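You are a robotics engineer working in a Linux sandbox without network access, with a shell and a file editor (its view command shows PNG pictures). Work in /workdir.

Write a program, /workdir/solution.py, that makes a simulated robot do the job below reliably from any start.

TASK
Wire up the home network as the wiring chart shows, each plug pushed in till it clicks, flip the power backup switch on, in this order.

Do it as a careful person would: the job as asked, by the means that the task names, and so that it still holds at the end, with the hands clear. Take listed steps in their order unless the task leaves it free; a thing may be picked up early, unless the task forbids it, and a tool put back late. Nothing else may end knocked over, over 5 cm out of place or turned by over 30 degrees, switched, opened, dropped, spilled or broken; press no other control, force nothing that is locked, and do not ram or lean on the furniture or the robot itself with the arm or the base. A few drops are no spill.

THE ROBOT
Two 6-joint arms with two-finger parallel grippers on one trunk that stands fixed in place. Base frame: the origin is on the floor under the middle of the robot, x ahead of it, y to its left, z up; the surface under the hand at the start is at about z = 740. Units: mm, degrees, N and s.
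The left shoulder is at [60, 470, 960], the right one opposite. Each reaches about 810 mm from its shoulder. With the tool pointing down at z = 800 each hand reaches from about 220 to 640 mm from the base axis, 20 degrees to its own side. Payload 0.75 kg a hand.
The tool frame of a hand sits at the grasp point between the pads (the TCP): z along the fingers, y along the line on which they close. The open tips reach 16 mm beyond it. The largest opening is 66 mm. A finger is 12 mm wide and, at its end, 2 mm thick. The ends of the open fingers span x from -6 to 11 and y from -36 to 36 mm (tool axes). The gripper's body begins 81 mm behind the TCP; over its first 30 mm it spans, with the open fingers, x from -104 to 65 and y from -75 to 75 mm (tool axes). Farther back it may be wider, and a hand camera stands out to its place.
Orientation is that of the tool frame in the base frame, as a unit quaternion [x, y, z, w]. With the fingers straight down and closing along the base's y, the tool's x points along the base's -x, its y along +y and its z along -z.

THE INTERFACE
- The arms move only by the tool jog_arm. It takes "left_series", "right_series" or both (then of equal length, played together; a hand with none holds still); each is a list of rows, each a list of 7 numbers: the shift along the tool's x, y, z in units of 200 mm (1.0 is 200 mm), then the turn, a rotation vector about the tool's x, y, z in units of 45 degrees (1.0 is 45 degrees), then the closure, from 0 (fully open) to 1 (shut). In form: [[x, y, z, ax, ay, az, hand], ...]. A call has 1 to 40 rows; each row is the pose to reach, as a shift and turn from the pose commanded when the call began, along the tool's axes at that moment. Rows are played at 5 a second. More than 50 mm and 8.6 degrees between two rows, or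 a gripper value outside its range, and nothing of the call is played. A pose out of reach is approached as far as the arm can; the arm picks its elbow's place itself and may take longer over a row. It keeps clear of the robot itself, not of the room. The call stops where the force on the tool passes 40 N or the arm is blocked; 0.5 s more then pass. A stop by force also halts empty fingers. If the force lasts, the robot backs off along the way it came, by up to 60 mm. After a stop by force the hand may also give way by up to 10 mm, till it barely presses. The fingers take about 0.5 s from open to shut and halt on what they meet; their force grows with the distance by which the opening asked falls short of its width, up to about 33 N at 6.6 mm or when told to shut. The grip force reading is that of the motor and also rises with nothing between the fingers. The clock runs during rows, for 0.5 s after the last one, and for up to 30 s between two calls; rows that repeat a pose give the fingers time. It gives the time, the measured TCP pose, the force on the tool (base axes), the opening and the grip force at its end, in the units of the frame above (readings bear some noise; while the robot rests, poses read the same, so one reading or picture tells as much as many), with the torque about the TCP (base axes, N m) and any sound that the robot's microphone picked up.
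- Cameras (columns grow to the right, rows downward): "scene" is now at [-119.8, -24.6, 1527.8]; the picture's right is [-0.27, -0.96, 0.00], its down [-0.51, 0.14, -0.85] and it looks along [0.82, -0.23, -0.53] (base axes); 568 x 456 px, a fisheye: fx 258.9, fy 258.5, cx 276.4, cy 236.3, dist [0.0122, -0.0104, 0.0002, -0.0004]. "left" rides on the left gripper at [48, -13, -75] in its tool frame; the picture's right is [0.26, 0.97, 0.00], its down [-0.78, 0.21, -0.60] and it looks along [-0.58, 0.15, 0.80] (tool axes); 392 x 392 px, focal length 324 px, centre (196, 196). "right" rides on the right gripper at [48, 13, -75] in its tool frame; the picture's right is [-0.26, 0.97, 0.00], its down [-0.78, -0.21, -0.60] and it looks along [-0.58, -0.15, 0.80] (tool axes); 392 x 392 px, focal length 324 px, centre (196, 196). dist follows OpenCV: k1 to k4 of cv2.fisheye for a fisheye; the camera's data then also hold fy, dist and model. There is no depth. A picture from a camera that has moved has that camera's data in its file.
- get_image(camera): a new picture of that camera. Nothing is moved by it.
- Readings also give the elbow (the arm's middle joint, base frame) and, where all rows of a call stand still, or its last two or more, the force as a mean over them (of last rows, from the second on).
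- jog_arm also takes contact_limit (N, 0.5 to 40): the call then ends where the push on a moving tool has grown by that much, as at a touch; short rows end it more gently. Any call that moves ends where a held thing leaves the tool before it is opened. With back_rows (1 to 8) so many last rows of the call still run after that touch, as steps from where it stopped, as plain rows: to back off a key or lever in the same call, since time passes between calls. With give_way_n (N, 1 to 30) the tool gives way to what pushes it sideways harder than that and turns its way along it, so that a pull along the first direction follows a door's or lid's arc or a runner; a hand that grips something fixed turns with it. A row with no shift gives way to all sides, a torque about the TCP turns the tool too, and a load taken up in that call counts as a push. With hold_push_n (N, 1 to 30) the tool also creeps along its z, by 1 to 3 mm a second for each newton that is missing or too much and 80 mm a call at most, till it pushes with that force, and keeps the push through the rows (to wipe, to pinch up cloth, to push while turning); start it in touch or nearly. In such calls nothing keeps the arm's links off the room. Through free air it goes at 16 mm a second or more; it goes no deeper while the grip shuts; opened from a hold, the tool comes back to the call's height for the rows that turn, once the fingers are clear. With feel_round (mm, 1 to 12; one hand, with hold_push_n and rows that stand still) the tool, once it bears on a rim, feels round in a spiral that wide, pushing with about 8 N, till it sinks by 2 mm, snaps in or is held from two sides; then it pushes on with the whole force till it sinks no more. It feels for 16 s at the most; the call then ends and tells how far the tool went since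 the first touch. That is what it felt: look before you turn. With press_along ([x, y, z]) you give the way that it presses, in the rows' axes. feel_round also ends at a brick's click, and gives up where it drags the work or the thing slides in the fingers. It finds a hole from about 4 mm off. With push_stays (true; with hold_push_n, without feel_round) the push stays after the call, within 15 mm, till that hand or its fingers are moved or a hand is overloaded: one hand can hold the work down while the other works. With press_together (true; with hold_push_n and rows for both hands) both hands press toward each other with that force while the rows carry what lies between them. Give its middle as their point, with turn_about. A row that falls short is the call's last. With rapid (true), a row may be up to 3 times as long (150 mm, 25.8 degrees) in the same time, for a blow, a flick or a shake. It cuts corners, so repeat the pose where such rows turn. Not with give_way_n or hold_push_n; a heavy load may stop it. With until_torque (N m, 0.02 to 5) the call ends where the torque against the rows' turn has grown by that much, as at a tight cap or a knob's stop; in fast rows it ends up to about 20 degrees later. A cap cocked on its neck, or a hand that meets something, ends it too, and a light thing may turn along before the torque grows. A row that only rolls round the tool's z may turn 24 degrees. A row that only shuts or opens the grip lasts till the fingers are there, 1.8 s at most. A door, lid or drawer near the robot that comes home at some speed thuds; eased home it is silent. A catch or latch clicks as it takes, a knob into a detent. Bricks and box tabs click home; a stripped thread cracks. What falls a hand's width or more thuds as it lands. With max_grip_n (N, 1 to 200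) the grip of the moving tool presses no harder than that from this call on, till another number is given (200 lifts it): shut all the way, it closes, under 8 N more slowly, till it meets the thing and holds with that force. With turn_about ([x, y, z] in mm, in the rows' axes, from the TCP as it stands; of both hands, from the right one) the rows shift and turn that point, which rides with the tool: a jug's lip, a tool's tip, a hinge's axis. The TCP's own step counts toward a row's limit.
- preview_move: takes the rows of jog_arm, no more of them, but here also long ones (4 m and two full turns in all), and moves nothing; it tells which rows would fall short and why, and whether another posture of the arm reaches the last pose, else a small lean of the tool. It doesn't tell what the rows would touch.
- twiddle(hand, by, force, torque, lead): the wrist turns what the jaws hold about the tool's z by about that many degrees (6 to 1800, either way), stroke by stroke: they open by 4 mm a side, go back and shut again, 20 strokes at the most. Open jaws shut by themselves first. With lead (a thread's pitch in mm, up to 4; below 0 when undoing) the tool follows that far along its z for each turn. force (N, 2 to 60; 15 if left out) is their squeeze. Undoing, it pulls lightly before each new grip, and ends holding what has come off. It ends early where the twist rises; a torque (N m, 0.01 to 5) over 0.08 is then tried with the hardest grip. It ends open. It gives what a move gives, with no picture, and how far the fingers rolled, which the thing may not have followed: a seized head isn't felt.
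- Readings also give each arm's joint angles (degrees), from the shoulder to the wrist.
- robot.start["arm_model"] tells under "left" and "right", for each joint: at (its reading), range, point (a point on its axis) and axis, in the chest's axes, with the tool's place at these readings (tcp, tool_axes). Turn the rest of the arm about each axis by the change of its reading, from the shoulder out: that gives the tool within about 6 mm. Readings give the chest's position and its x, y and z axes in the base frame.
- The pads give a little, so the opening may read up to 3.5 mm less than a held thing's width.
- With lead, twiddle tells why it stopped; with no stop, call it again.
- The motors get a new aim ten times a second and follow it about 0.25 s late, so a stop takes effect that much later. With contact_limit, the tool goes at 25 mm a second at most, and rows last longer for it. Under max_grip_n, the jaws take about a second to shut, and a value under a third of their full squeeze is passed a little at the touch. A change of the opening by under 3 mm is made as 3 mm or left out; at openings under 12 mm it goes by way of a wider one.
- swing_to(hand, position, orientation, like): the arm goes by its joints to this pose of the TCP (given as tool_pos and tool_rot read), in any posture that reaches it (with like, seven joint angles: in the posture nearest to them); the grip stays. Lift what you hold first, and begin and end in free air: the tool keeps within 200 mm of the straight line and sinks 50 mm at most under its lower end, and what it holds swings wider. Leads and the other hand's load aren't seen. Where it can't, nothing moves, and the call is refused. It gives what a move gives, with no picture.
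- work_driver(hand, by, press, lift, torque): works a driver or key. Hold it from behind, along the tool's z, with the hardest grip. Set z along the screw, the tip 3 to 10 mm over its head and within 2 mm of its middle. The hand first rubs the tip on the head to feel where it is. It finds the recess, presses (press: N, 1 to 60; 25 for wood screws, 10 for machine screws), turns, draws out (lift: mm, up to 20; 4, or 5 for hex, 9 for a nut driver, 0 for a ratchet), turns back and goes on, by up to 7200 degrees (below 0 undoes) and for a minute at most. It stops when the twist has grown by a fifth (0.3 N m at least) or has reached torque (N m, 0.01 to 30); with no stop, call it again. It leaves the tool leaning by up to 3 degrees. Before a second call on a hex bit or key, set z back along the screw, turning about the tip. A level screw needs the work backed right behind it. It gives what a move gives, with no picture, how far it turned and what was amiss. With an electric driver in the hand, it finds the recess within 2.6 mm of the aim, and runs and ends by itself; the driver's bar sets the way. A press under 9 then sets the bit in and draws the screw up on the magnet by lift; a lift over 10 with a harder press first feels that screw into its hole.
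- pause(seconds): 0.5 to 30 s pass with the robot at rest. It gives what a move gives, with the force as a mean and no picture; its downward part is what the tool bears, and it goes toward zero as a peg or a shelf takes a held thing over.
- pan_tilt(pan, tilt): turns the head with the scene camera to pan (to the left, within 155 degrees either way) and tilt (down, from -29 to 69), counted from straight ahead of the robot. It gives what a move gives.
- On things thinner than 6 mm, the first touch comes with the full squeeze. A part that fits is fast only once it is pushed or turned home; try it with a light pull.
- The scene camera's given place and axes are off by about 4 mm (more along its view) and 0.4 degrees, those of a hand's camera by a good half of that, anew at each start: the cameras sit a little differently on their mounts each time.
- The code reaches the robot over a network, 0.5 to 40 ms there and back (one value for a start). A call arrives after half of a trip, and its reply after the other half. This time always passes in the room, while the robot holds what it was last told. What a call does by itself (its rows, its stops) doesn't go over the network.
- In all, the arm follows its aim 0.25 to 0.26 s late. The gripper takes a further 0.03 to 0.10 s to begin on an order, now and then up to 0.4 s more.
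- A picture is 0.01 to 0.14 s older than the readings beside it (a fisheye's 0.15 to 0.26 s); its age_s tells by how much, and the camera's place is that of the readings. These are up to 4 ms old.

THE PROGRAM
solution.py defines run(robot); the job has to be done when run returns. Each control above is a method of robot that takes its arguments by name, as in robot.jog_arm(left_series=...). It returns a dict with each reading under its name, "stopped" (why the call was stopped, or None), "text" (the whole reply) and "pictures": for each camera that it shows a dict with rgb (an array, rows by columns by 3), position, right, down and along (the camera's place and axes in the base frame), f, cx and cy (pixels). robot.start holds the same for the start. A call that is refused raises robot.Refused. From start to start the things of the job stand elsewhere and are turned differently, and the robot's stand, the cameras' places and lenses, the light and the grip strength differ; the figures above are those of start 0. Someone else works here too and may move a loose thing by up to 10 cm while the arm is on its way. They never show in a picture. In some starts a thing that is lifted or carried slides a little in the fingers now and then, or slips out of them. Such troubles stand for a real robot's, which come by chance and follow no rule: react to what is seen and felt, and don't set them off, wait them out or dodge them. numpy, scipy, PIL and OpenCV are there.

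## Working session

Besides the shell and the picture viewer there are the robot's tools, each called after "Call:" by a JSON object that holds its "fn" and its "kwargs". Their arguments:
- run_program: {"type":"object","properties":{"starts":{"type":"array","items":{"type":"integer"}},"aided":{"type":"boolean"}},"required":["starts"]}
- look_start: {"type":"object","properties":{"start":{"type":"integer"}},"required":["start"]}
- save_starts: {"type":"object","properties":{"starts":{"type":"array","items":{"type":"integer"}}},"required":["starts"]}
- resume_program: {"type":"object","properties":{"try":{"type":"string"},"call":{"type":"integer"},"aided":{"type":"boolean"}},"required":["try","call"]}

Start 0 reads:
time: 0.0
left_tool_pos: [345.2, 236.9, 1085.4]
left_tool_rot: [0.001, 1.0, 0.004, -0.003]
left_force: [0.6, 0.0, 0.4]
left_torque: [-0.01, 0.05, -0.02]
left_grip_width: 65.9
left_grip_force: 0.0
left_joint angles: [39.3, 2.4, 0.0, 82.3, 0.0, 96.0, 39.1]
left_elbow: [116.0, 423.8, 1257.1]
right_tool_pos: [287.5, -40.5, 1086.0]
right_tool_rot: [-0.001, 1.0, -0.006, -0.003]
right_force: [-0.6, -0.1, 0.8]
right_torque: [0.05, 0.01, -0.01]
right_grip_width: 65.9
right_grip_force: 0.0
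right_joint angles: [62.1, 31.0, 0.0, 39.7, 0.0, 110.1, 62.0]
right_elbow: [156.0, -287.9, 1186.0]
chest position: [-0.1, -0.1, 960.2]
chest axes: [[1.0, 0.0, 0.0], [0.0, 1.0, 0.0], [0.0, 0.0, 1.0]]
head pan, tilt: [-15.8, 32.0]
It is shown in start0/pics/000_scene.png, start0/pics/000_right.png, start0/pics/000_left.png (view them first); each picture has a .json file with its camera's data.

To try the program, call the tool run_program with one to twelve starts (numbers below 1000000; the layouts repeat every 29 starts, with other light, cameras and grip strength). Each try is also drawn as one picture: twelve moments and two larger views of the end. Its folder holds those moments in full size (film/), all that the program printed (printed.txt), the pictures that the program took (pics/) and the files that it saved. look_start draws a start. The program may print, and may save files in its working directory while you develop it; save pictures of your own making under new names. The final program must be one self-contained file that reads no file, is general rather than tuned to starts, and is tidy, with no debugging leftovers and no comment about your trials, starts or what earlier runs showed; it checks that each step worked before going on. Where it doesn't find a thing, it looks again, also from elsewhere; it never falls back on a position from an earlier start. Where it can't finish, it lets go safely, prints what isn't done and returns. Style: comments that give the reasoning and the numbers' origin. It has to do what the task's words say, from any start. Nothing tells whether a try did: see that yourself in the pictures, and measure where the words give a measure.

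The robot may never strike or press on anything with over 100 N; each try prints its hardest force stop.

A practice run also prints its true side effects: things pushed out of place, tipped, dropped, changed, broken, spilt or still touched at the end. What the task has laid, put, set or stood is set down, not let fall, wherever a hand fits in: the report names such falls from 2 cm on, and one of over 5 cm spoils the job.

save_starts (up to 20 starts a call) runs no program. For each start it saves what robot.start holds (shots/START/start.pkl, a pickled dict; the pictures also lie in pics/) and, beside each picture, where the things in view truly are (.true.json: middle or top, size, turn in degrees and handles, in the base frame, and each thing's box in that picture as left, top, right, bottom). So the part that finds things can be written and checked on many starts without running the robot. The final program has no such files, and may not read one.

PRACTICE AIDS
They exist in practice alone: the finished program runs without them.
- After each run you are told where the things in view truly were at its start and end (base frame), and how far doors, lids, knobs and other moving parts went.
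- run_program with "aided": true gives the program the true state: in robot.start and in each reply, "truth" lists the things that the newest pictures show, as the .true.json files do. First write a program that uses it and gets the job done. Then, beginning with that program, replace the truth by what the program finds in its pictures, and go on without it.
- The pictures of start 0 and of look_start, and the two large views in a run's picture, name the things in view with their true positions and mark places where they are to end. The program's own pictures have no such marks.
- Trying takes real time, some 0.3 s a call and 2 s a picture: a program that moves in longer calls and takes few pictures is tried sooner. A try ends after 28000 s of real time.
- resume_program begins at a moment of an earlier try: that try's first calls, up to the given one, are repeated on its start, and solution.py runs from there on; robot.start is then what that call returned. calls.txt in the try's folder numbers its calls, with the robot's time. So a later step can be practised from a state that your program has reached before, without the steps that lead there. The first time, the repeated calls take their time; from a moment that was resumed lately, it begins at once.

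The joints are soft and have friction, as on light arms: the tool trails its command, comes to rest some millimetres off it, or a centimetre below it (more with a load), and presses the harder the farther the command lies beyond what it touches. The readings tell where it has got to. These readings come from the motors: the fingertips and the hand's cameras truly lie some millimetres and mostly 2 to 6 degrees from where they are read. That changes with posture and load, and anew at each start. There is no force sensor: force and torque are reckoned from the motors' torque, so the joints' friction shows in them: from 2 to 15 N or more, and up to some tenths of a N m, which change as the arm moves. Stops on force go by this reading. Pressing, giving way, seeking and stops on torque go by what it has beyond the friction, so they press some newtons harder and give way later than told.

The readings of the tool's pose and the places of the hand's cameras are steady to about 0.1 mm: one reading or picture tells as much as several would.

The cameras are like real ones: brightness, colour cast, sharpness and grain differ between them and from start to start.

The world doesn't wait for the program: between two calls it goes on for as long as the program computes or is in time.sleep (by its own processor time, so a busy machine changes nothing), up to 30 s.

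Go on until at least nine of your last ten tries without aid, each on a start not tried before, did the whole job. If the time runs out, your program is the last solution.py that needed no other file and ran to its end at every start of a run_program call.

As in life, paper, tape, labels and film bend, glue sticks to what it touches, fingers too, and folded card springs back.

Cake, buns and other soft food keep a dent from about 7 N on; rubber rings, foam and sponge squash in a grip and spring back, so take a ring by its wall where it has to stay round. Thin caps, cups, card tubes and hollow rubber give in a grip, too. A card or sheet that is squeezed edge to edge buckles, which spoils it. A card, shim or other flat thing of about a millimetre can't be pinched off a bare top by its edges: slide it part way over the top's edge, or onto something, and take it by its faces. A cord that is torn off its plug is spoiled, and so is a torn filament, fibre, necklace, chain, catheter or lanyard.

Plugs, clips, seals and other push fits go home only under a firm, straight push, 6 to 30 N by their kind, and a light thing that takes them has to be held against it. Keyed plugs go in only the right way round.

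```bash
cd /workdir; ls -laR . | head -50; for f in start0/pics/*.json; do echo $f; cat $f; echo; done; nproc; free -g; python3 -V; pip list 2>/dev/null
```

```text
.:
total 16
drwxr-xr-x  4 agent agent 4096 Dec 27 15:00 .
drwxr-xr-x 22 root  root  4096 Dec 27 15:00 ..
drwxr-xr-x  2 agent agent 4096 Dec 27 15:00 pics
drwxr-xr-x  3 agent agent 4096 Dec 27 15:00 start0

./pics:
total 8
drwxr-xr-x 2 agent agent 4096 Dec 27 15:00 .
drwxr-xr-x 4 agent agent 4096 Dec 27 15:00 ..

./start0:
total 12
drwxr-xr-x 3 agent agent 4096 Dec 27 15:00 .
drwxr-xr-x 4 agent agent 4096 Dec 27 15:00 ..
drwxr-xr-x 2 agent agent 4096 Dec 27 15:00 pics

./start0/pics:
total 776
drwxr-xr-x 2 agent agent   4096 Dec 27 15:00 .
drwxr-xr-x 3 agent agent   4096 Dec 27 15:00 ..
-rw-r--r-- 1 agent agent    194 Jan  1  1970 000_left.json
-rw-r--r-- 1 agent agent 228343 Jan  1  1970 000_left.png
-rw-r--r-- 1 agent agent    198 Jan  1  1970 000_right.json
-rw-r--r-- 1 agent agent 219236 Jan  1  1970 000_right.png
-rw-r--r-- 1 agent agent    275 Jan  1  1970 000_scene.json
-rw-r--r-- 1 agent agent 322430 Jan  1  1970 000_scene.png
start0/pics/000_left.json
{"position": [298.1, 223.8, 1160.3], "right": [-0.2558, 0.9667, 0.0094], "down": [0.7806, 0.2007, 0.592], "along": [0.5704, 0.1588, -0.8059], "f": 324.2, "cx": 196.0, "cy": 196.0, "age_s": 0.04}
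start0/pics/000_right.json
{"position": [239.5, -27.2, 1161.4], "right": [0.2541, 0.9671, -0.0137], "down": [0.7799, -0.1965, 0.5943], "along": [0.5721, -0.1617, -0.8041], "f": 324.2, "cx": 196.0, "cy": 196.0, "age_s": 0.034}
start0/pics/000_scene.json
{"position": [-119.8, -24.6, 1527.8], "right": [-0.2715, -0.9624, 0.0], "down": [-0.5098, 0.1438, -0.8482], "along": [0.8163, -0.2303, -0.5297], "f": 258.9, "cx": 276.4, "cy": 236.3, "fy": 258.5, "dist": [0.0122, -0.0104, 0.0002, -0.0004], "model": "fisheye", "age_s": 0.216}
2
               total        used        free      shared  buff/cache   available
Mem:               3           0           3           0           0           3
Swap:              0           0           0
Python 3.13.15
```

View /workdir/start0/pics/000_scene.png

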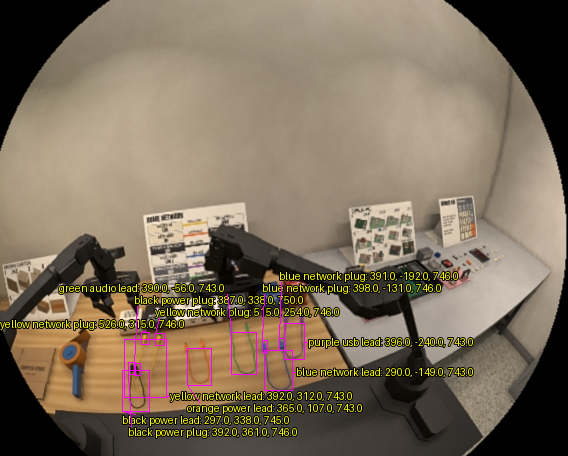

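View /workdir/start0/pics/000_right.png

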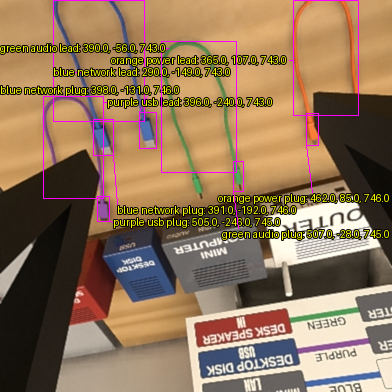

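View /workdir/start0/pics/000_left.png

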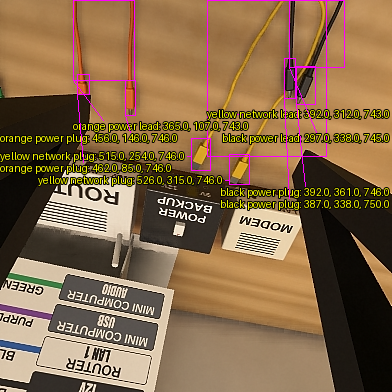

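Call:
{"fn": "save_starts", "kwargs": {"starts": [0,1,2,3,4,5,6,7,8,9,10,11,12,13,14,15,16,17,18,19]}}

```text
shots/0: start.pkl, pics/000_scene.true.json, pics/000_right.true.json, pics/000_left.true.json
shots/1: start.pkl, pics/000_scene.true.json, pics/000_right.true.json, pics/000_left.true.json
shots/2: start.pkl, pics/000_scene.true.json, pics/000_right.true.json, pics/000_left.true.json
shots/3: start.pkl, pics/000_scene.true.json, pics/000_right.true.json, pics/000_left.true.json
shots/4: start.pkl, pics/000_scene.true.json, pics/000_right.true.json, pics/000_left.true.json
shots/5: start.pkl, pics/000_scene.true.json, pics/000_right.true.json, pics/000_left.true.json
shots/6: start.pkl, pics/000_scene.true.json, pics/000_right.true.json, pics/000_left.true.json
shots/7: start.pkl, pics/000_scene.true.json, pics/000_right.true.json, pics/000_left.true.json
shots/8: start.pkl, pics/000_scene.true.json, pics/000_right.true.json, pics/000_left.true.json
shots/9: start.pkl, pics/000_scene.true.json, pics/000_right.true.json, pics/000_left.true.json
shots/10: start.pkl, pics/000_scene.true.json, pics/000_right.true.json, pics/000_left.true.json
shots/11: start.pkl, pics/000_scene.true.json, pics/000_right.true.json, pics/000_left.true.json
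shots/12: start.pkl, pics/000_scene.true.json, pics/000_right.true.json, pics/000_left.true.json
shots/13: start.pkl, pics/000_scene.true.json, pics/000_right.true.json, pics/000_left.true.json
shots/14: start.pkl, pics/000_scene.true.json, pics/000_right.true.json, pics/000_left.true.json
shots/15: start.pkl, pics/000_scene.true.json, pics/000_right.true.json, pics/000_left.true.json
shots/16: start.pkl, pics/000_scene.true.json, pics/000_right.true.json, pics/000_left.true.json
shots/17: start.pkl, pics/000_scene.true.json, pics/000_right.true.json, pics/000_left.true.json
shots/18: start.pkl, pics/000_scene.true.json, pics/000_right.true.json, pics/000_left.true.json
shots/19: start.pkl, pics/000_scene.true.json, pics/000_right.true.json, pics/000_left.true.json
```

Call:
{"fn": "look_start", "kwargs": {"start": 1}}

```text
time: 0.0
left_tool_pos: [320.7, 269.2, 1133.6]
left_tool_rot: [0.0, 1.0, 0.004, -0.004]
left_force: [0.1, -0.2, 0.3]
left_torque: [0.02, -0.02, 0.04]
left_grip_width: 66.0
left_grip_force: 0.1
left_joint angles: [37.6, -3.8, 0.0, 80.3, 0.0, 104.2, 37.5]
left_elbow: [91.0, 446.1, 1263.0]
right_tool_pos: [348.2, -64.5, 1036.9]
right_tool_rot: [-0.001, 1.0, -0.005, -0.004]
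right_force: [0.2, 0.1, 0.0]
right_torque: [-0.04, -0.01, 0.01]
right_grip_width: 66.0
right_grip_force: 0.1
right_joint angles: [54.6, 30.6, 0.0, 50.0, 0.0, 100.1, 54.5]
right_elbow: [178.0, -304.0, 1188.0]
chest position: [0.1, 0.0, 960.0]
chest axes: [[1.0, 0.0, 0.0], [0.0, 1.0, 0.0], [0.0, 0.0, 1.0]]
head pan, tilt: [20.8, 61.2]
pictures: runs/002_start1/pics/000_scene.png, runs/002_start1/pics/000_right.png, runs/002_start1/pics/000_left.png
```

```bash
cd /workdir; for f in shots/0/pics/*.true.json; do echo $f; cat $f; echo; done; python3 -c "
import pickle
d=pickle.load(open('shots/0/start.pkl','rb'))
for k,v in d.items():
    if k=='pictures':
        for c,p in v.items(): print(c,{a:(b.shape if a=='rgb' else b) for a,b in p.items()})
    else: print(k,repr(v))
"; python3 -c "
import cv2,scipy,numpy,PIL; print(cv2.__version__,scipy.__version__,numpy.__version__,PIL.__version__)"; python3 -c "import torch" ; python3 -c "import sklearn"; python3 -c "import matplotlib"; which gcc g++ cc; fc-list | head; lscpu | head -20
```

```text
shots/0/pics/000_left.true.json
{"time_s": 0.0, "things": [{"name": "yellow network lead", "centre": [392.0, 312.0, 743.0], "corners": [[300.0, 313.0, 742.0], [492.0, 259.0, 746.0], [503.0, 319.0, 746.0], [308.0, 348.0, 742.0]], "top_z": 747.0, "box": [207, 0, 326, 156]}, {"name": "yellow network plug", "centre": [526.0, 315.0, 746.0], "size": [14.0, 13.0, 51.0], "yaw": -99.0, "tilt": 90, "foot_top_z": [740.0, 753.0], "box": [229, 154, 249, 184]}, {"name": "yellow network plug", "centre": [515.0, 254.0, 746.0], "size": [14.0, 13.0, 51.0], "yaw": -102.0, "tilt": 90, "foot_top_z": [740.0, 753.0], "box": [191, 138, 210, 170]}, {"name": "orange power lead", "centre": [365.0, 107.0, 743.0], "corners": [[311.0, 123.0, 742.0], [314.0, 84.0, 742.0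], [440.0, 83.0, 746.0], [434.0, 144.0, 746.0]], "top_z": 746.0, "box": [73, 0, 134, 80]}, {"name": "orange power plug", "centre": [456.0, 146.0, 746.0], "size": [12.0, 12.0, 48.0], "yaw": -84.0, "tilt": 90, "foot_top_z": [740.0, 752.0], "box": [125, 80, 135, 115]}, {"name": "orange power plug", "centre": [462.0, 85.0, 746.0], "size": [12.0, 12.0, 48.0], "yaw": -84.0, "tilt": 90, "foot_top_z": [740.0, 752.0], "box": [77, 74, 89, 94]}, {"name": "black power lead", "centre": [297.0, 338.0, 745.0], "corners": [[238.0, 348.0, 742.0], [243.0, 312.0, 744.0], [366.0, 331.0, 749.0], [370.0, 361.0, 746.0]], "top_z": 750.0, "box": [289, 0, 344, 67]}, {"name": "black power plug", "centre": [392.0, 361.0, 746.0], "size": [12.0, 12.0, 48.0], "yaw": -91.0, "tilt": 90, "foot_top_z": [740.0, 752.0], "box": [296, 66, 315, 104]}, {"name": "black power plug", "centre": [387.0, 338.0, 750.0], "size": [12.0, 12.0, 48.0], "yaw": -71.0, "tilt": 90, "foot_top_z": [744.0, 756.0], "box": [284, 58, 295, 98]}, {"name": "blue network lead", "centre": [290.0, -149.0, 743.0], "corners": [[226.0, -167.0, 742.0], [368.0, -190.0, 746.0], [375.0, -128.0, 746.0], [232.0, -125.0, 742.0]], "top_z": 747.0}, {"name": "blue network plug", "centre": [398.0, -131.0, 746.0], "size": [14.0, 13.0, 51.0], "yaw": -97.0, "tilt": 90, "foot_top_z": [740.0, 753.0]}, {"name": "blue network plug", "centre": [391.0, -192.0, 746.0], "size": [14.0, 13.0, 51.0], "yaw": -97.0, "tilt": 90, "foot_top_z": [740.0, 753.0]}, {"name": "purple usb lead", "centre": [396.0, -240.0, 743.0], "corners": [[329.0, -238.0, 742.0], [463.0, -296.0, 745.0], [485.0, -238.0, 745.0], [343.0, -199.0, 742.0]], "top_z": 745.0}, {"name": "purple usb plug", "centre": [505.0, -246.0, 745.0], "size": [16.0, 10.0, 47.0], "yaw": -111.0, "tilt": 90, "foot_top_z":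 [740.0, 750.0]}, {"name": "green audio lead", "centre": [390.0, -56.0, 743.0], "corners": [[315.0, -75.0, 742.0], [482.0, -89.0, 745.0], [483.0, -27.0, 745.0], [321.0, -31.0, 742.0]], "top_z": 745.0}, {"name": "green audio plug", "centre": [507.0, -28.0, 745.0], "size": [10.0, 10.0, 52.0], "yaw": -91.0, "tilt": 90, "foot_top_z": [740.0, 750.0]}]}
shots/0/pics/000_right.true.json
{"time_s": 0.0, "things": [{"name": "yellow network lead", "centre": [392.0, 312.0, 743.0], "corners": [[300.0, 313.0, 742.0], [492.0, 259.0, 746.0], [503.0, 319.0, 746.0], [308.0, 348.0, 742.0]], "top_z": 747.0}, {"name": "yellow network plug", "centre": [526.0, 315.0, 746.0], "size": [14.0, 13.0, 51.0], "yaw": -99.0, "tilt": 90, "foot_top_z": [740.0, 753.0]}, {"name": "yellow network plug", "centre": [515.0, 254.0, 746.0], "size": [14.0, 13.0, 51.0], "yaw": -102.0, "tilt": 90, "foot_top_z": [740.0, 753.0]}, {"name": "orange power lead", "centre": [365.0, 107.0, 743.0], "corners": [[311.0, 123.0, 742.0], [314.0, 84.0, 742.0], [440.0, 83.0, 746.0], [434.0, 144.0, 746.0]], "top_z": 746.0, "box": [293, 0, 358, 115]}, {"name": "orange power plug", "centre": [456.0, 146.0, 746.0], "size": [12.0, 12.0, 48.0], "yaw": -84.0, "tilt": 90, "foot_top_z": [740.0, 752.0]}, {"name": "orange power plug", "centre": [462.0, 85.0, 746.0], "size": [12.0, 12.0, 48.0], "yaw": -84.0, "tilt": 90, "foot_top_z": [740.0, 752.0], "box": [306, 113, 318, 145]}, {"name": "black power lead", "centre": [297.0, 338.0, 745.0], "corners": [[238.0, 348.0, 742.0], [243.0, 312.0, 744.0], [366.0, 331.0, 749.0], [370.0, 361.0, 746.0]], "top_z": 750.0}, {"name": "black power plug", "centre": [392.0, 361.0, 746.0], "size": [12.0, 12.0, 48.0], "yaw": -91.0, "tilt": 90, "foot_top_z": [740.0, 752.0]}, {"name": "black power plug", "centre":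 [387.0, 338.0, 750.0], "size": [12.0, 12.0, 48.0], "yaw": -71.0, "tilt": 90, "foot_top_z": [744.0, 756.0]}, {"name": "blue network lead", "centre": [290.0, -149.0, 743.0], "corners": [[226.0, -167.0, 742.0], [368.0, -190.0, 746.0], [375.0, -128.0, 746.0], [232.0, -125.0, 742.0]], "top_z": 747.0, "box": [53, 0, 144, 121]}, {"name": "blue network plug", "centre": [398.0, -131.0, 746.0], "size": [14.0, 13.0, 51.0], "yaw": -97.0, "tilt": 90, "foot_top_z": [740.0, 753.0], "box": [139, 112, 156, 148]}, {"name": "blue network plug", "centre": [391.0, -192.0, 746.0], "size": [14.0, 13.0, 51.0], "yaw": -97.0, "tilt": 90, "foot_top_z": [740.0, 753.0], "box": [93, 119, 113, 155]}, {"name": "purple usb lead", "centre": [396.0, -240.0, 743.0], "corners": [[329.0, -238.0, 742.0], [463.0, -296.0, 745.0], [485.0, -238.0, 745.0], [343.0, -199.0, 742.0]], "top_z": 745.0, "box": [43, 96, 103, 198]}, {"name": "purple usb plug", "centre": [505.0, -246.0, 745.0], "size": [16.0, 10.0, 47.0], "yaw": -111.0, "tilt": 90, "foot_top_z": [740.0, 750.0], "box": [97, 196, 109, 221]}, {"name": "green audio lead", "centre": [390.0, -56.0, 743.0], "corners": [[315.0, -75.0, 742.0], [482.0, -89.0, 745.0], [483.0, -27.0, 745.0], [321.0, -31.0, 742.0]], "top_z": 745.0, "box": [161, 41, 236, 172]}, {"name": "green audio plug", "centre": [507.0, -28.0, 745.0], "size": [10.0, 10.0, 52.0], "yaw": -91.0, "tilt": 90, "foot_top_z": [740.0, 750.0], "box": [233, 161, 243, 191]}]}
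shots/0/pics/000_scene.true.json
{"time_s": 0.0, "things": [{"name": "yellow network lead", "centre": [392.0, 312.0, 743.0], "corners": [[300.0, 313.0, 742.0], [492.0, 259.0, 746.0], [503.0, 319.0, 746.0], [308.0, 348.0, 742.0]], "top_z": 747.0, "box": [124, 339, 166, 397]}, {"name": "yellow network plug", "centre": [526.0, 315.0, 746.0], "size": [14.0, 13.0, 51.0], "yaw": -99.0, "tilt": 90, "foot_top_z": [740.0, 753.0], "box": [141, 332, 149, 344]}, {"name": "yellow network plug", "centre": [515.0, 254.0, 746.0], "size": [14.0, 13.0, 51.0], "yaw": -102.0, "tilt": 90, "foot_top_z": [740.0, 753.0], "box": [155, 333, 164, 345]}, {"name": "orange power lead", "centre": [365.0, 107.0, 743.0], "corners": [[311.0, 123.0, 742.0], [314.0, 84.0, 742.0], [440.0, 83.0, 746.0], [434.0, 144.0, 746.0]], "top_z": 746.0, "box": [187, 348, 211, 385]}, {"name": "orange power plug", "centre": [456.0, 146.0, 746.0], "size": [12.0, 12.0, 48.0], "yaw": -84.0, "tilt": 90, "foot_top_z": [740.0, 752.0]}, {"name": "orange power plug", "centre": [462.0, 85.0, 746.0], "size": [12.0, 12.0, 48.0], "yaw": -84.0, "tilt": 90, "foot_top_z": [740.0, 752.0]}, {"name": "black power lead", "centre": [297.0, 338.0, 745.0], "corners": [[238.0, 348.0, 742.0], [243.0, 312.0, 744.0], [366.0, 331.0, 749.0], [370.0, 361.0, 746.0]], "top_z": 750.0, "box": [122, 370, 149, 411]}, {"name": "black power plug", "centre": [392.0, 361.0, 746.0], "size": [12.0, 12.0, 48.0], "yaw": -91.0, "tilt": 90, "foot_top_z": [740.0, 752.0], "box": [128, 362, 135, 374]}, {"name": "black power plug", "centre": [387.0, 338.0, 750.0], "size": [12.0, 12.0, 48.0], "yaw": -71.0, "tilt": 90, "foot_top_z": [744.0, 756.0], "box": [134, 363, 140, 375]}, {"name": "blue network lead", "centre": [290.0, -149.0, 743.0], "corners": [[226.0, -167.0, 742.0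], [368.0, -190.0, 746.0], [375.0, -128.0, 746.0], [232.0, -125.0, 742.0]], "top_z": 747.0, "box": [264, 350, 292, 390]}, {"name": "blue network plug", "centre": [398.0, -131.0, 746.0], "size": [14.0, 13.0, 51.0], "yaw": -97.0, "tilt": 90, "foot_top_z": [740.0, 753.0], "box": [262, 340, 267, 352]}, {"name": "blue network plug", "centre": [391.0, -192.0, 746.0], "size": [14.0, 13.0, 51.0], "yaw": -97.0, "tilt": 90, "foot_top_z": [740.0, 753.0], "box": [279, 338, 284, 350]}, {"name": "purple usb lead", "centre": [396.0, -240.0, 743.0], "corners": [[329.0, -238.0, 742.0], [463.0, -296.0, 745.0], [485.0, -238.0, 745.0], [343.0, -199.0, 742.0]], "top_z": 745.0, "box": [284, 323, 304, 359]}, {"name": "purple usb plug", "centre": [505.0, -246.0, 745.0], "size": [16.0, 10.0, 47.0], "yaw": -111.0, "tilt": 90, "foot_top_z": [740.0, 750.0]}, {"name": "green audio lead", "centre": [390.0, -56.0, 743.0], "corners": [[315.0, -75.0, 742.0], [482.0, -89.0, 745.0], [483.0, -27.0, 745.0], [321.0, -31.0, 742.0]], "top_z": 745.0, "box": [231, 332, 256, 374]}, {"name": "green audio plug", "centre": [507.0, -28.0, 745.0], "size": [10.0, 10.0, 52.0], "yaw": -91.0, "tilt": 90, "foot_top_z": [740.0, 750.0]}]}
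stopped None
text 'time: 0.0\nleft_tool_pos: [345.2, 236.9, 1085.4]\nleft_tool_rot: [0.001, 1.0, 0.004, -0.003]\nleft_force: [0.6, 0.0, 0.4]\nleft_torque: [-0.01, 0.05, -0.02]\nleft_grip_width: 65.9\nleft_grip_force: 0.0\nleft_joint angles: [39.3, 2.4, 0.0, 82.3, 0.0, 96.0, 39.1]\nleft_elbow: [116.0, 423.8, 1257.1]\nright_tool_pos: [287.5, -40.5, 1086.0]\nright_tool_rot: [-0.001, 1.0, -0.006, -0.003]\nright_force: [-0.6, -0.1, 0.8]\nright_torque: [0.05, 0.01, -0.01]\nright_grip_width: 65.9\nright_grip_force: 0.0\nright_joint angles: [62.1, 31.0, 0.0, 39.7, 0.0, 110.1, 62.0]\nright_elbow: [156.0, -287.9, 1186.0]\nchest position: [-0.1, -0.1, 960.2]\nchest axes: [[1.0, 0.0, 0.0], [0.0, 1.0, 0.0], [0.0, 0.0, 1.0]]\nhead pan, tilt: [-15.8, 32.0]'
time 0.0
left_tool_pos [345.2, 236.9, 1085.4]
left_tool_rot [0.001, 1.0, 0.004, -0.003]
left_force [0.6, 0.0, 0.4]
left_torque [-0.01, 0.05, -0.02]
left_grip_width 65.9
left_grip_force 0.0
left_joint angles [39.3, 2.4, 0.0, 82.3, 0.0, 96.0, 39.1]
left_elbow [116.0, 423.8, 1257.1]
right_tool_pos [287.5, -40.5, 1086.0]
right_tool_rot [-0.001, 1.0, -0.006, -0.003]
right_force [-0.6, -0.1, 0.8]
right_torque [0.05, 0.01, -0.01]
right_grip_width 65.9
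right_grip_force 0.0
right_joint angles [62.1, 31.0, 0.0, 39.7, 0.0, 110.1, 62.0]
right_elbow [156.0, -287.9, 1186.0]
chest position [-0.1, -0.1, 960.2]
chest axes [[1.0, 0.0, 0.0], [0.0, 1.0, 0.0], [0.0, 0.0, 1.0]]
head pan, tilt [-15.8, 32.0]
scene {'position': array([-119.8,  -24.6, 1527.8]), 'right': array([-0.2715, -0.9624,  0.    ]), 'down': array([-0.5098,  0.1438, -0.8482]), 'along': array([ 0.8163, -0.2303, -0.5297]), 'f': 258.9, 'cx': 276.4, 'cy': 236.3, 'fy': 258.5, 'dist': array([ 0.0122, -0.0104,  0.0002, -0.0004]), 'model': 'fisheye', 'age_s': 0.216, 'rgb': (456, 568, 3)}
right {'position': array([ 239.5,  -27.2, 1161.4]), 'right': array([ 0.2541,  0.9671, -0.0137]), 'down': array([ 0.7799, -0.1965,  0.5943]), 'along': array([ 0.5721, -0.1617, -0.8041]), 'f': 324.2, 'cx': 196.0, 'cy': 196.0, 'age_s': 0.034, 'rgb': (392, 392, 3)}
left {'position': array([ 298.1,  223.8, 1160.3]), 'right': array([-0.2558,  0.9667,  0.0094]), 'down': array([0.7806, 0.2007, 0.592 ]), 'along': array([ 0.5704,  0.1588, -0.8059]), 'f': 324.2, 'cx': 196.0, 'cy': 196.0, 'age_s': 0.04, 'rgb': (392, 392, 3)}
arm_model {'left': {'at': [39.26, 2.38, 0.0, 82.29, -0.03, 95.98, 39.14], 'range': [[-175.0, 175.0], [-104.0, 70.0], [0.0, 0.0], [2.0, 178.0], [-175.0, 175.0], [-105.0, 126.0], [-175.0, 175.0]], 'point': [[60.0, 470.0, -48.1], [60.0, 470.0, 0.0], [60.0, 470.0, 0.0], [115.7, 424.5, 297.3], [269.9, 298.5, 315.8], [347.0, 235.5, 325.1], [346.1, 236.2, 220.4]], 'axis': [[0.0, 0.0, -1.0], [0.6328, 0.7743, 0.0], [0.0, 0.0, 0.0], [0.6328, 0.7743, 0.0], [-0.771, 0.6301, -0.0929], [0.6328, 0.7744, 0.0005], [0.0084, -0.0076, 0.9999]], 'slides': [False, False, False, False, False, False, False], 'tcp': [345.4, 237.0, 125.4], 'tool_axes': [[-1.0, 0.0012, 0.0076], [0.0013, 1.0, 0.0075], [-0.0076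, 0.0076, -0.9999]]}, 'right': {'at': [62.1, 31.01, 0.0, 39.71, -0.01, 110.09, 62.0], 'range': [[-175.0, 175.0], [-104.0, 70.0], [0.0, 0.0], [2.0, 178.0], [-175.0, 175.0], [-105.0, 126.0], [-175.0, 175.0]], 'point': [[60.0, -470.0, -48.1], [60.0, -470.0, 0.0], [60.0, -470.0, 0.0], [156.2, -288.3, 226.4], [244.5, -121.5, 292.5], [288.7, -38.0, 325.5], [288.0, -39.4, 220.8]], 'axis': [[0.0, 0.0, 1.0], [-0.8838, 0.4679, 0.0], [0.0, 0.0, 0.0], [-0.8838, 0.4679, 0.0], [0.4417, 0.8342, 0.3301], [-0.8837, 0.468, -0.0002], [-0.0065, -0.0126, -0.9999]], 'slides': [False, False, False, False, False, False, False], 'tcp': [287.5, -40.6, 125.8], 'tool_axes': [[-1.0, -0.0009, 0.0057], [-0.001, 0.9999, -0.0126], [-0.0057, -0.0126, -0.9999]]}}
4.12.0 1.16.1 2.3.5 12.3.0Traceback (most recent call last):
  File "<string>", line 1, in <module>
    import torch
ModuleNotFoundError: No module named 'torch'
Traceback (most recent call last):
  File "<string>", line 1, in <module>
    import sklearn
ModuleNotFoundError: No module named 'sklearn'
Traceback (most recent call last):
  File "<string>", line 1, in <module>
    import matplotlib
ModuleNotFoundError: No module named 'matplotlib'
which: no gcc in (/usr/local/sbin:/usr/local/bin:/usr/sbin:/usr/bin:/sbin:/bin)
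which: no g++ in (/usr/local/sbin:/usr/local/bin:/usr/sbin:/usr/bin:/sbin:/bin)
which: no cc in (/usr/local/sbin:/usr/local/bin:/usr/sbin:/usr/bin:/sbin:/bin)
bash: fc-list: command not found
bash: lscpu: command not found
```

View /workdir/runs/002_start1/pics/000_scene.png

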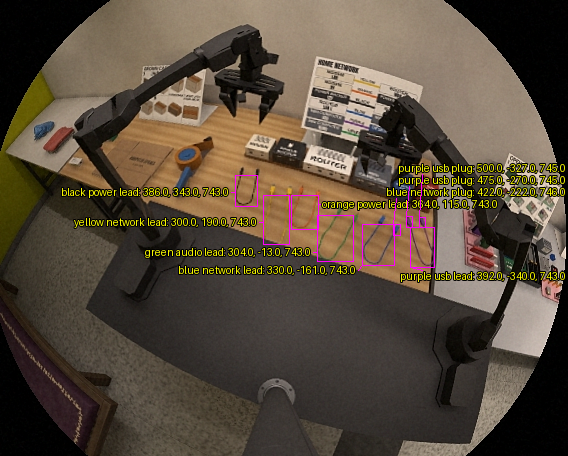

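```bash
cd /workdir; mkdir -p v; cat > tools.py <<'E'
import pickle, json, numpy as np, cv2, glob, os
def load(s): return pickle.load(open(f'/workdir/shots/{s}/start.pkl','rb'))
def save(name,rgb,scale=1):
    if scale!=1: rgb=cv2.resize(rgb,None,fx=scale,fy=scale,interpolation=cv2.INTER_CUBIC)
    cv2.imwrite(f'/workdir/v/{name}.png',rgb[...,::-1] if rgb.ndim==3 else rgb)
def grid(ims,n):
    h=max(i.shape[0] for i in ims); w=max(i.shape[1] for i in ims)
    rows=(len(ims)+n-1)//n
    G=np.zeros((rows*h,n*w,3),np.uint8)
    for k,i in enumerate(ims):
        if i.ndim==2: i=np.dstack([i]*3)
        G[k//n*h:k//n*h+i.shape[0],k%n*w:k%n*w+i.shape[1]]=i
    return G
def rd(p): return cv2.imread(p)[...,::-1].copy()
E
python3 -c "
from tools import *
save('a',grid([load(s)['pictures']['scene']['rgb'] for s in range(9)],3))
save('b',grid([load(s)['pictures'][c]['rgb'][::-1,::-1] for s in range(6) for c in ('left','right')],4))
"
```

```text
(no output)
```

View /workdir/v/a.png

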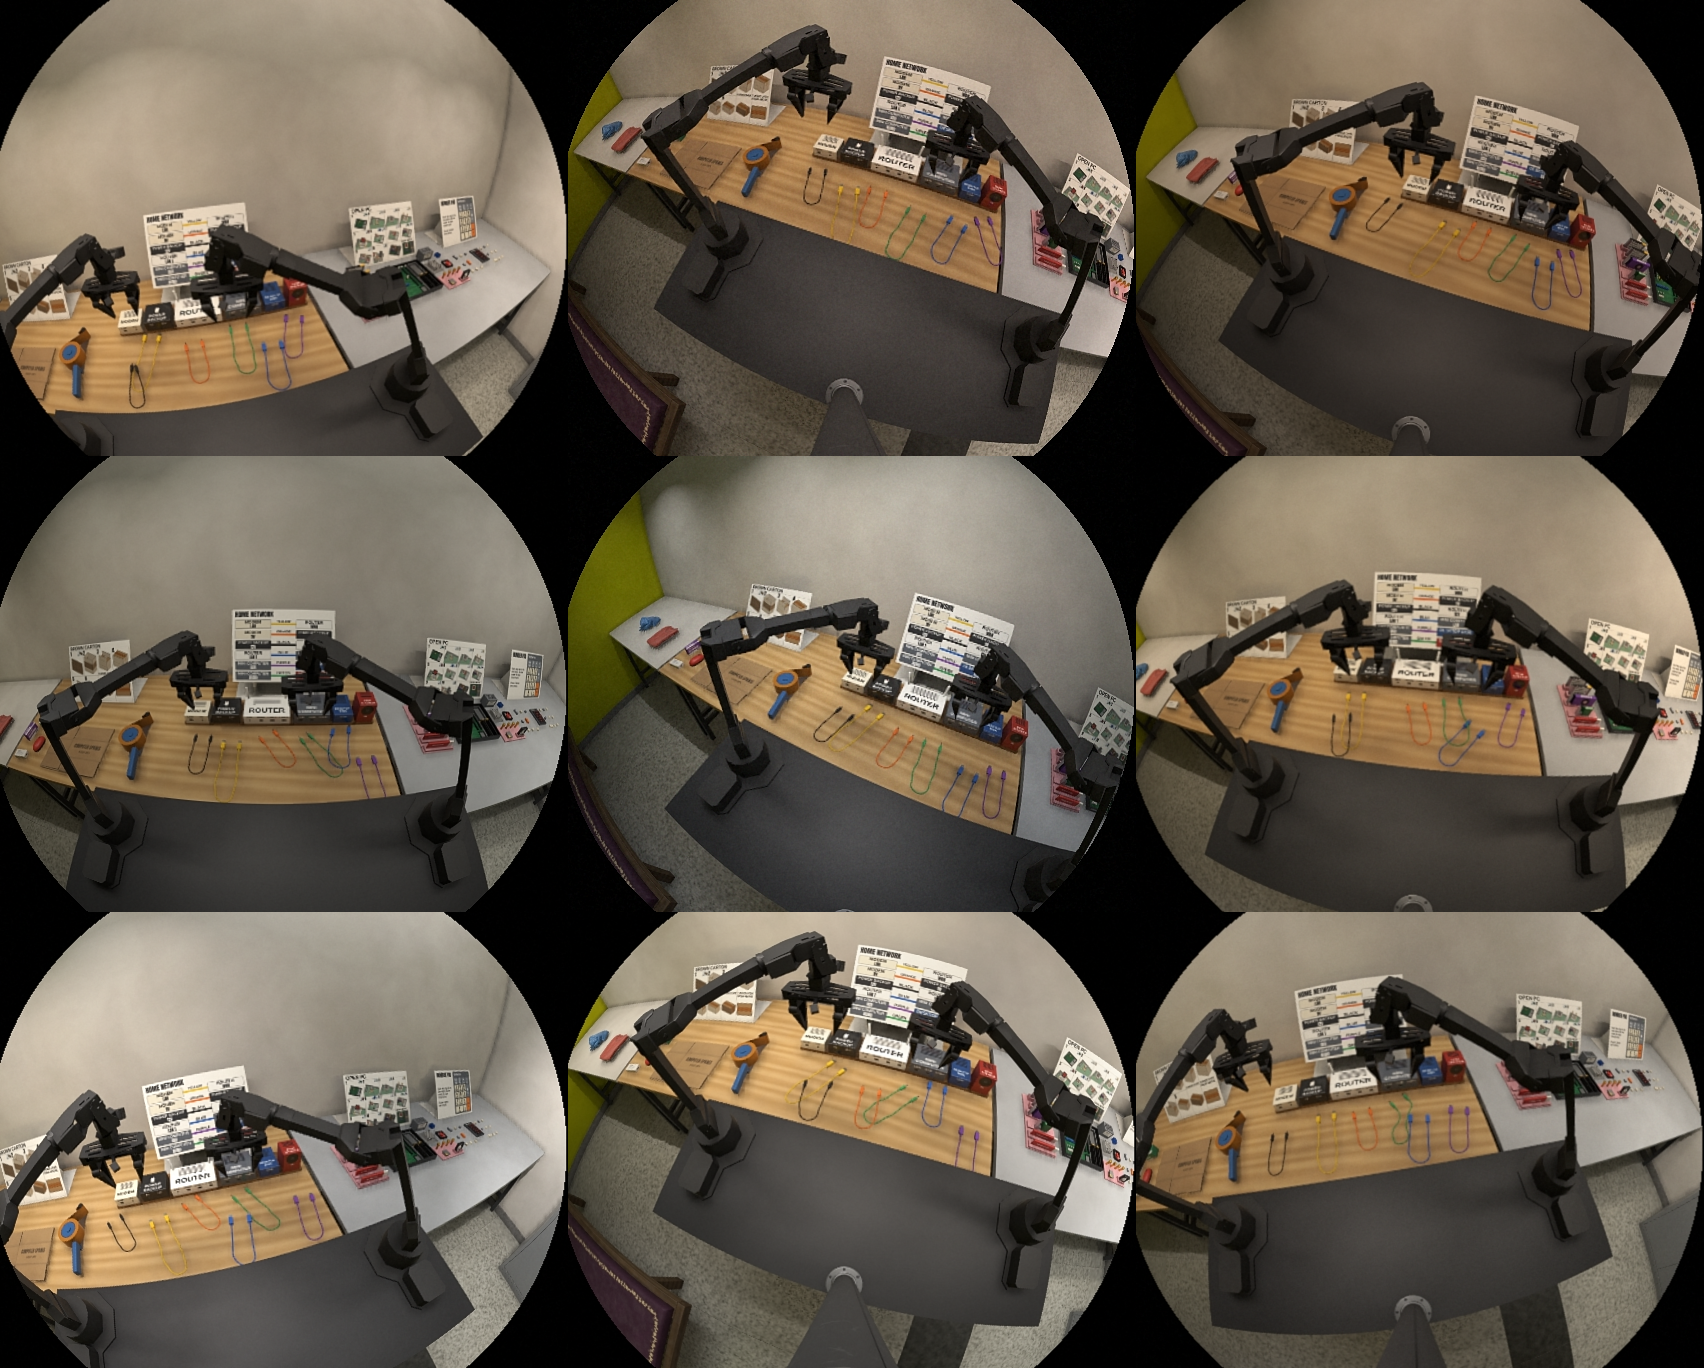

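View /workdir/v/b.png

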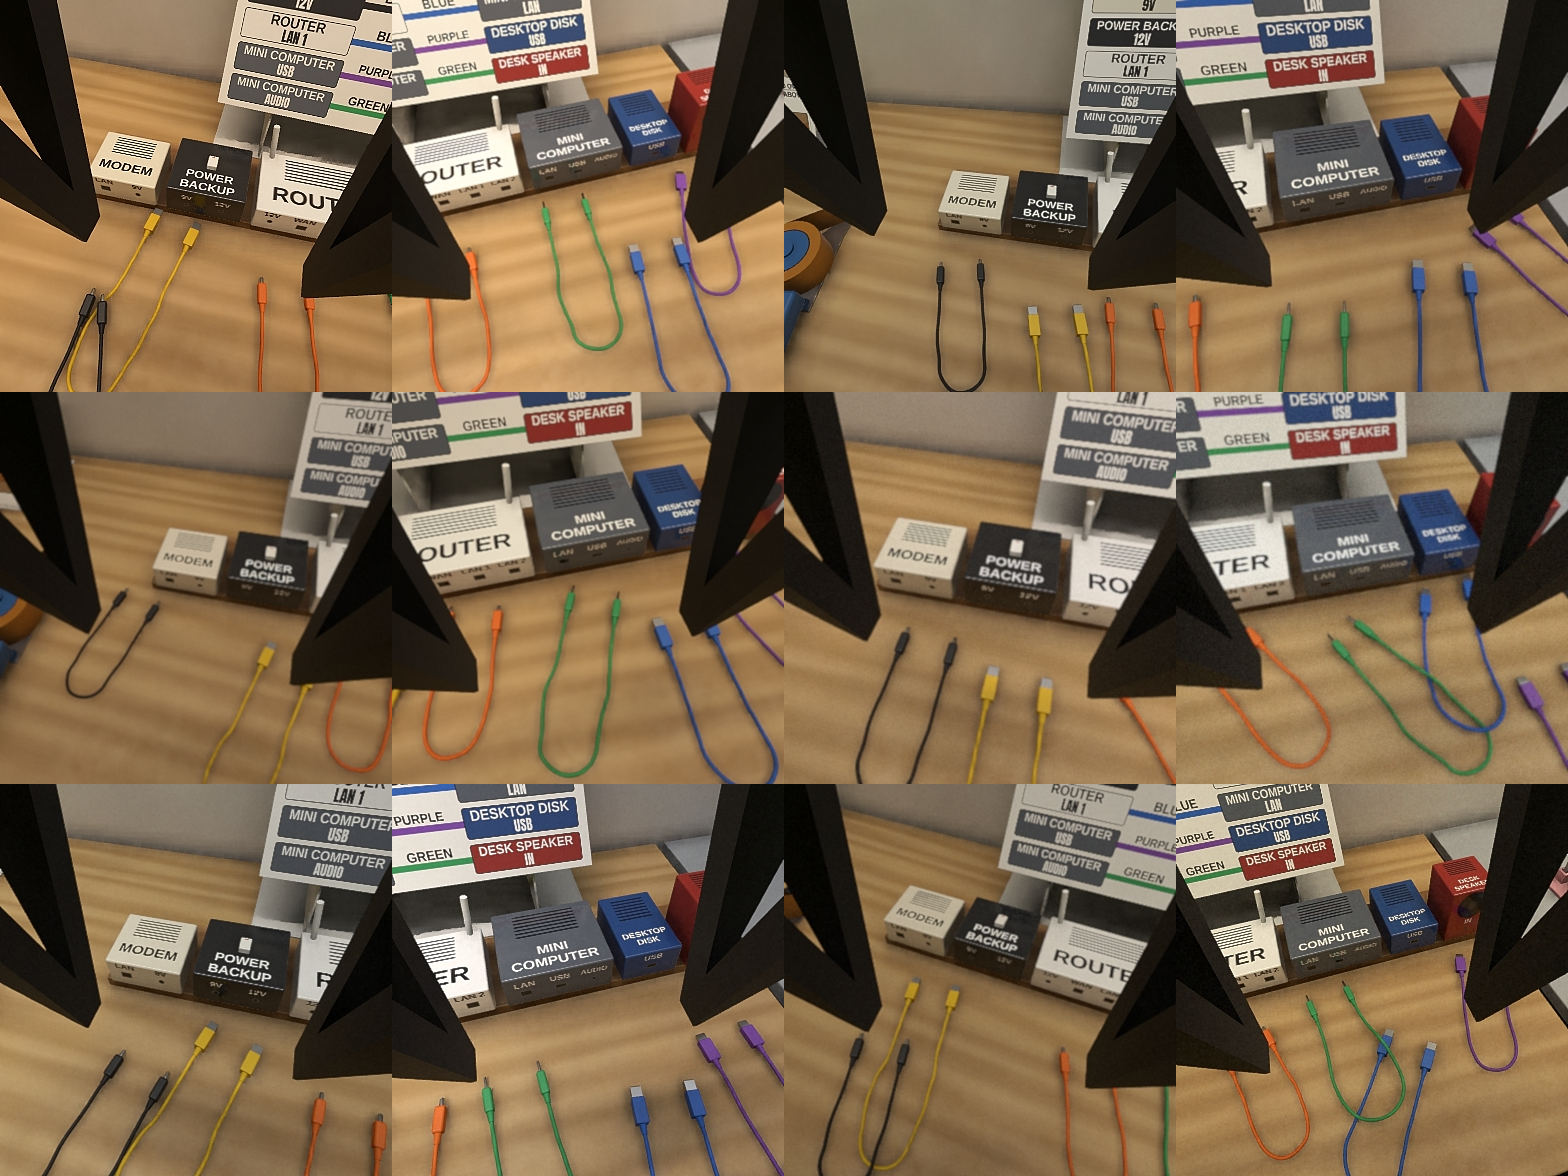

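```bash
cd /workdir; cat > solution.py <<'E'
import numpy as np, pickle, time
from scipy.spatial.transform import Rotation as Rot
DOWN=np.diag([-1.,1,-1])
def tool(yaw=0,pitch=0):
    return Rot.from_euler('z',yaw,degrees=True).as_matrix()@Rot.from_euler('y',-pitch,degrees=True).as_matrix()@DOWN
def run(robot):
    s=robot.start
    print(dir(robot))
    print(s.get('truth'))
    cmd={h:(np.array(s[h+'_tool_pos']),Rot.from_quat(s[h+'_tool_rot']).as_matrix()) for h in('left','right')}
    log=[]
    def move(h,p,R,g=0):
        p0,R0=cmd[h]; p=np.array(p,float)
        d=R0.T@(p-p0); rv=Rot.from_matrix(R0.T@R).as_rotvec(degrees=True)
        n=int(max(np.linalg.norm(d)/25,np.linalg.norm(rv)/6,1))+1
        rows=[list(d*k/n/200)+list(rv*k/n/45)+[g] for k in range(1,n+1)]
        rows+=[rows[-1]]*2
        t=time.time()
        r=robot.jog_arm(**{h+'_series':rows})
        print('>>',h,p,time.time()-t,list(r.keys()),list(r['pictures'].keys()));print(r['text'])
        cmd[h]=(p,R); return r
    def pic(c):
        r=robot.get_image(camera=c); print(r['text']); log.append(r); return r
    move('left',[300,420,1050],tool())
    move('right',[300,-420,1050],tool())
    r=robot.pan_tilt(pan=0,tilt=42);print(r['text'])
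    pic('scene')
    move('left',[450,150,1000],tool(0,45)); pic('left')
    for y in (280,200,120,40):
        move('left',[500,y,800],tool(0,30)); pic('left')
    move('left',[300,420,1050],tool())
    for y in (-300,-220,-140,-60):
        move('right',[500,y,800],tool(0,30)); pic('right')
    pickle.dump(log,open('log.pkl','wb'))
E
```

```text
(no output)
```

Call:
{"fn": "run_program", "kwargs": {"starts": [0], "aided": true}}

```text
start 0: the program ran to its end; ended at 33 s after 23 calls; force stops 0; side effects: none; picture: runs/003_start0/film.png
truly, at the start (base frame, mm): yellow network lead middle [392.0, 312.0, 743.0]; yellow network plug middle [526.0, 315.0, 746.0], turned -99.0 degrees; yellow network plug middle [515.0, 254.0, 746.0], turned -102.0 degrees; orange power lead middle [365.0, 107.0, 743.0]; orange power plug middle [456.0, 146.0, 746.0], turned -84.0 degrees; orange power plug middle [462.0, 85.0, 746.0], turned -84.0 degrees; black power lead middle [297.0, 338.0, 745.0]; black power plug middle [392.0, 361.0, 746.0], turned -91.0 degrees; black power plug middle [387.0, 338.0, 750.0], turned -71.0 degrees; blue network lead middle [290.0, -149.0, 743.0]; blue network plug middle [398.0, -131.0, 746.0], turned -97.0 degrees; blue network plug middle [391.0, -192.0, 746.0], turned -97.0 degrees; purple usb lead middle [396.0, -240.0, 743.0]; purple usb plug middle [505.0, -246.0, 745.0], turned -111.0 degrees; green audio lead middle [390.0, -56.0, 743.0]; green audio plug middle [507.0, -28.0, 745.0], turned -91.0 degrees
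truly, at the end (base frame, mm): yellow network lead middle [392.0, 312.0, 743.0]; yellow network plug middle [515.0, 254.0, 746.0], turned -102.0 degrees; orange power lead middle [365.0, 107.0, 743.0]; orange power plug middle [462.0, 85.0, 746.0], turned -84.0 degrees; black power lead middle [297.0, 338.0, 745.0]; blue network lead middle [290.0, -149.0, 743.0]; purple usb lead middle [396.0, -240.0, 743.0]; green audio lead middle [390.0, -56.0, 743.0]; green audio plug middle [507.0, -28.0, 745.0], turned -91.0 degrees; green audio plug middle [506.0, -90.0, 745.0], turned -91.0 degrees; wiring chart middle [786.0, 43.0, 923.0], turned -92.0 degrees; blue tape gun middle [412.0, 614.0, 769.0], turned 10.0 degrees
truly, parts that move: power backup switch turns from -11 (shut) to 11 (open) degrees: -11 at the start, -11 to -11 on the way, -11 at the end
', 'right_force', 'right_mean force', 'right_torque', 'right_grip_width', 'right_grip_force', 'right_joint angles', 'right_elbow', "right joints allow a turn about the tool's z of", 'chest position', 'chest axes', 'head pan, tilt', 'truth', 'pictures'] []
time: 31.7
left_tool_pos: [300.4, 418.2, 1045.8]
left_tool_rot: [0.001, 1.0, -0.004, -0.006]
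left_force: [2.3, -1.3, -1.9]
left_mean force: [1.9, -0.69, -1.96]
left_torque: [-0.02, -0.11, 0.03]
left_grip_width: 65.9
left_grip_force: 0.0
left_joint angles: [11.7, -20.9, 0.0, 113.9, 0.6, 87.6, 11.6]
left_elbow: [10.0, 480.0, 1262.0]
right_tool_pos: [499.0, -140.5, 804.3]
right_tool_rot: [0.004, 0.966, 0.006, 0.259]
right_force: [-5.5, -7.0, 1.7]
right_mean force: [-5.35, -6.1, 1.53]
right_torque: [0.13, -0.12, 0.13]
right_grip_width: 65.9
right_grip_force: 0.1
right_joint angles: [44.0, 38.2, 0.0, 89.0, -36.1, 35.3, 71.0]
right_elbow: [227.1, -308.1, 1158.9]
right joints allow a turn about the tool's z of: [100.0, -240.0]
chest position: [-0.1, -0.1, 960.2]
chest axes: [[1.0, 0.0, 0.0], [0.0, 1.0, 0.0], [0.0, 0.0, 1.0]]
head pan, tilt: [0.0, 41.9]
taken
>> right [500. -60. 800.] 0.42515110969543457 ['stopped', 'text', 'time', 'left_tool_pos', 'left_tool_rot', 'left_force', 'left_mean force', 'left_torque', 'left_grip_width', 'left_grip_force', 'left_joint angles', 'left_elbow', 'right_tool_pos', 'right_tool_rot', 'right_force', 'right_mean force', 'right_torque', 'right_grip_width', 'right_grip_force', 'right_joint angles', 'right_elbow', "right joints allow a turn about the tool's z of", 'chest position', 'chest axes', 'head pan, tilt', 'truth', 'pictures'] []
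time: 33.5
left_tool_pos: [300.4, 418.2, 1046.1]
left_tool_rot: [0.001, 1.0, -0.004, -0.006]
left_force: [1.5, 0.4, -1.4]
left_mean force: [2.33, -0.58, -1.29]
left_torque: [-0.05, -0.12, 0.01]
left_grip_width: 65.9
left_grip_force: 0.1
left_joint angles: [11.7, -20.9, 0.0, 113.9, 0.6, 87.7, 11.6]
left_elbow: [9.9, 479.9, 1260.9]
right_tool_pos: [500.7, -61.8, 804.0]
right_tool_rot: [0.004, 0.966, 0.005, 0.26]
right_force: [-6.4, -9.3, 1.5]
right_mean force: [-6.24, -7.75, 1.61]
right_torque: [0.13, -0.08, 0.11]
right_grip_width: 65.9
right_grip_force: 0.1
right_joint angles: [50.0, 48.5, 0.0, 68.8, -31.4, 46.6, 69.1]
right_elbow: [230.0, -268.0, 1113.9]
right joints allow a turn about the tool's z of: [100.0, -240.0]
chest position: [-0.1, -0.1, 960.2]
chest axes: [[1.0, 0.0, 0.0], [0.0, 1.0, 0.0], [0.0, 0.0, 1.0]]
head pan, tilt: [0.0, 41.9]
taken
```

```bash
cd /workdir; ls -R runs/003_start0 | head -60; cat runs/003_start0/calls.txt | cut -c1-200; head -c 1500 runs/003_start0/printed.txt; python3 -c "
from tools import *
L=pickle.load(open('runs/003_start0/log.pkl','rb'))
ims=[list(r['pictures'].values())[0]['rgb'] for r in L]
save('a',ims[0],3)
save('b',grid([i[::-1,::-1] for i in ims[1:]],3),1.5)
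"
```

```text
runs/003_start0:
calls.txt
film
film.png
log.pkl
pics
printed.txt
solution.py

runs/003_start0/film:
00_0s.png
01_7s.png
02_7s.png
03_8s.png
04_14s.png
05_14s.png
06_20s.png
07_20s.png
08_28s.png
09_33s.png
10_33s.png
11_33s.png

runs/003_start0/pics:
000_left.json
000_left.png
000_right.json
000_right.png
000_scene.json
000_scene.png
005_scene.json
005_scene.png
007_left.json
007_left.png
010_left.json
010_left.png
012_left.json
012_left.png
014_left.json
014_left.png
017_left.json
017_left.png
021_right.json
021_right.png
023_right.json
023_right.png
025_right.json
025_right.png
028_right.json
028_right.png
1 2.6 s jog_arm
2 6.7 s jog_arm
3 7.9 s pan_tilt
4 7.9 s get_image
5 11.4 s jog_arm
6 11.4 s get_image
7 14.4 s jog_arm
8 14.4 s get_image
9 16.1 s jog_arm
10 16.1 s get_image
11 17.9 s jog_arm
12 17.9 s get_image
13 19.6 s jog_arm
14 19.6 s get_image
15 24.5 s jog_arm
16 28.2 s jog_arm
17 28.3 s get_image
18 30.0 s jog_arm
19 30.0 s get_image
20 31.7 s jog_arm
21 31.7 s get_image
22 33.5 s jog_arm
23 33.5 s get_image
['Refused', '__class__', '__delattr__', '__dict__', '__dir__', '__doc__', '__eq__', '__firstlineno__', '__format__', '__ge__', '__getattr__', '__getattribute__', '__getstate__', '__gt__', '__hash__', '__init__', '__init_subclass__', '__le__', '__lt__', '__module__', '__ne__', '__new__', '__reduce__', '__reduce_ex__', '__repr__', '__setattr__', '__sizeof__', '__static_attributes__', '__str__', '__subclasshook__', '__weakref__', '_answer', '_n', 'start']
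[{'name': 'yellow network lead', 'centre': [392.0, 312.0, 743.0], 'corners': [[300.0, 313.0, 742.0], [492.0, 259.0, 746.0], [503.0, 319.0, 746.0], [308.0, 348.0, 742.0]], 'top_z': 747.0}, {'name': 'yellow network plug', 'centre': [526.0, 315.0, 746.0], 'size': [14.0, 13.0, 51.0], 'yaw': -99.0, 'tilt': 90, 'foot_top_z': [740.0, 753.0]}, {'name': 'yellow network plug', 'centre': [515.0, 254.0, 746.0], 'size': [14.0, 13.0, 51.0], 'yaw': -102.0, 'tilt': 90, 'foot_top_z': [740.0, 753.0]}, {'name': 'orange power lead', 'centre': [365.0, 107.0, 743.0], 'corners': [[311.0, 123.0, 742.0], [314.0, 84.0, 742.0], [440.0, 83.0, 746.0], [434.0, 144.0, 746.0]], 'top_z': 746.0}, {'name': 'orange power plug', 'centre': [456.0, 146.0, 746.0], 'size': [12.0, 12.0, 48.0], 'yaw': -84.0, 'tilt': 90, 'foot_top_z': [740.0, 752.0]}, {'name': 'orange power plug', 'centre': [462.0, 85.0, 746.0], 'size': [12.0, 12.0, 48.0], 'yaw': -84.0, 'tilt': 90, 'foot_top_z': [740.0, 752.0]}, {'name': 'black power lead', 'centre': [297.0, 338.0, 745.0], 'corners': [[2
```

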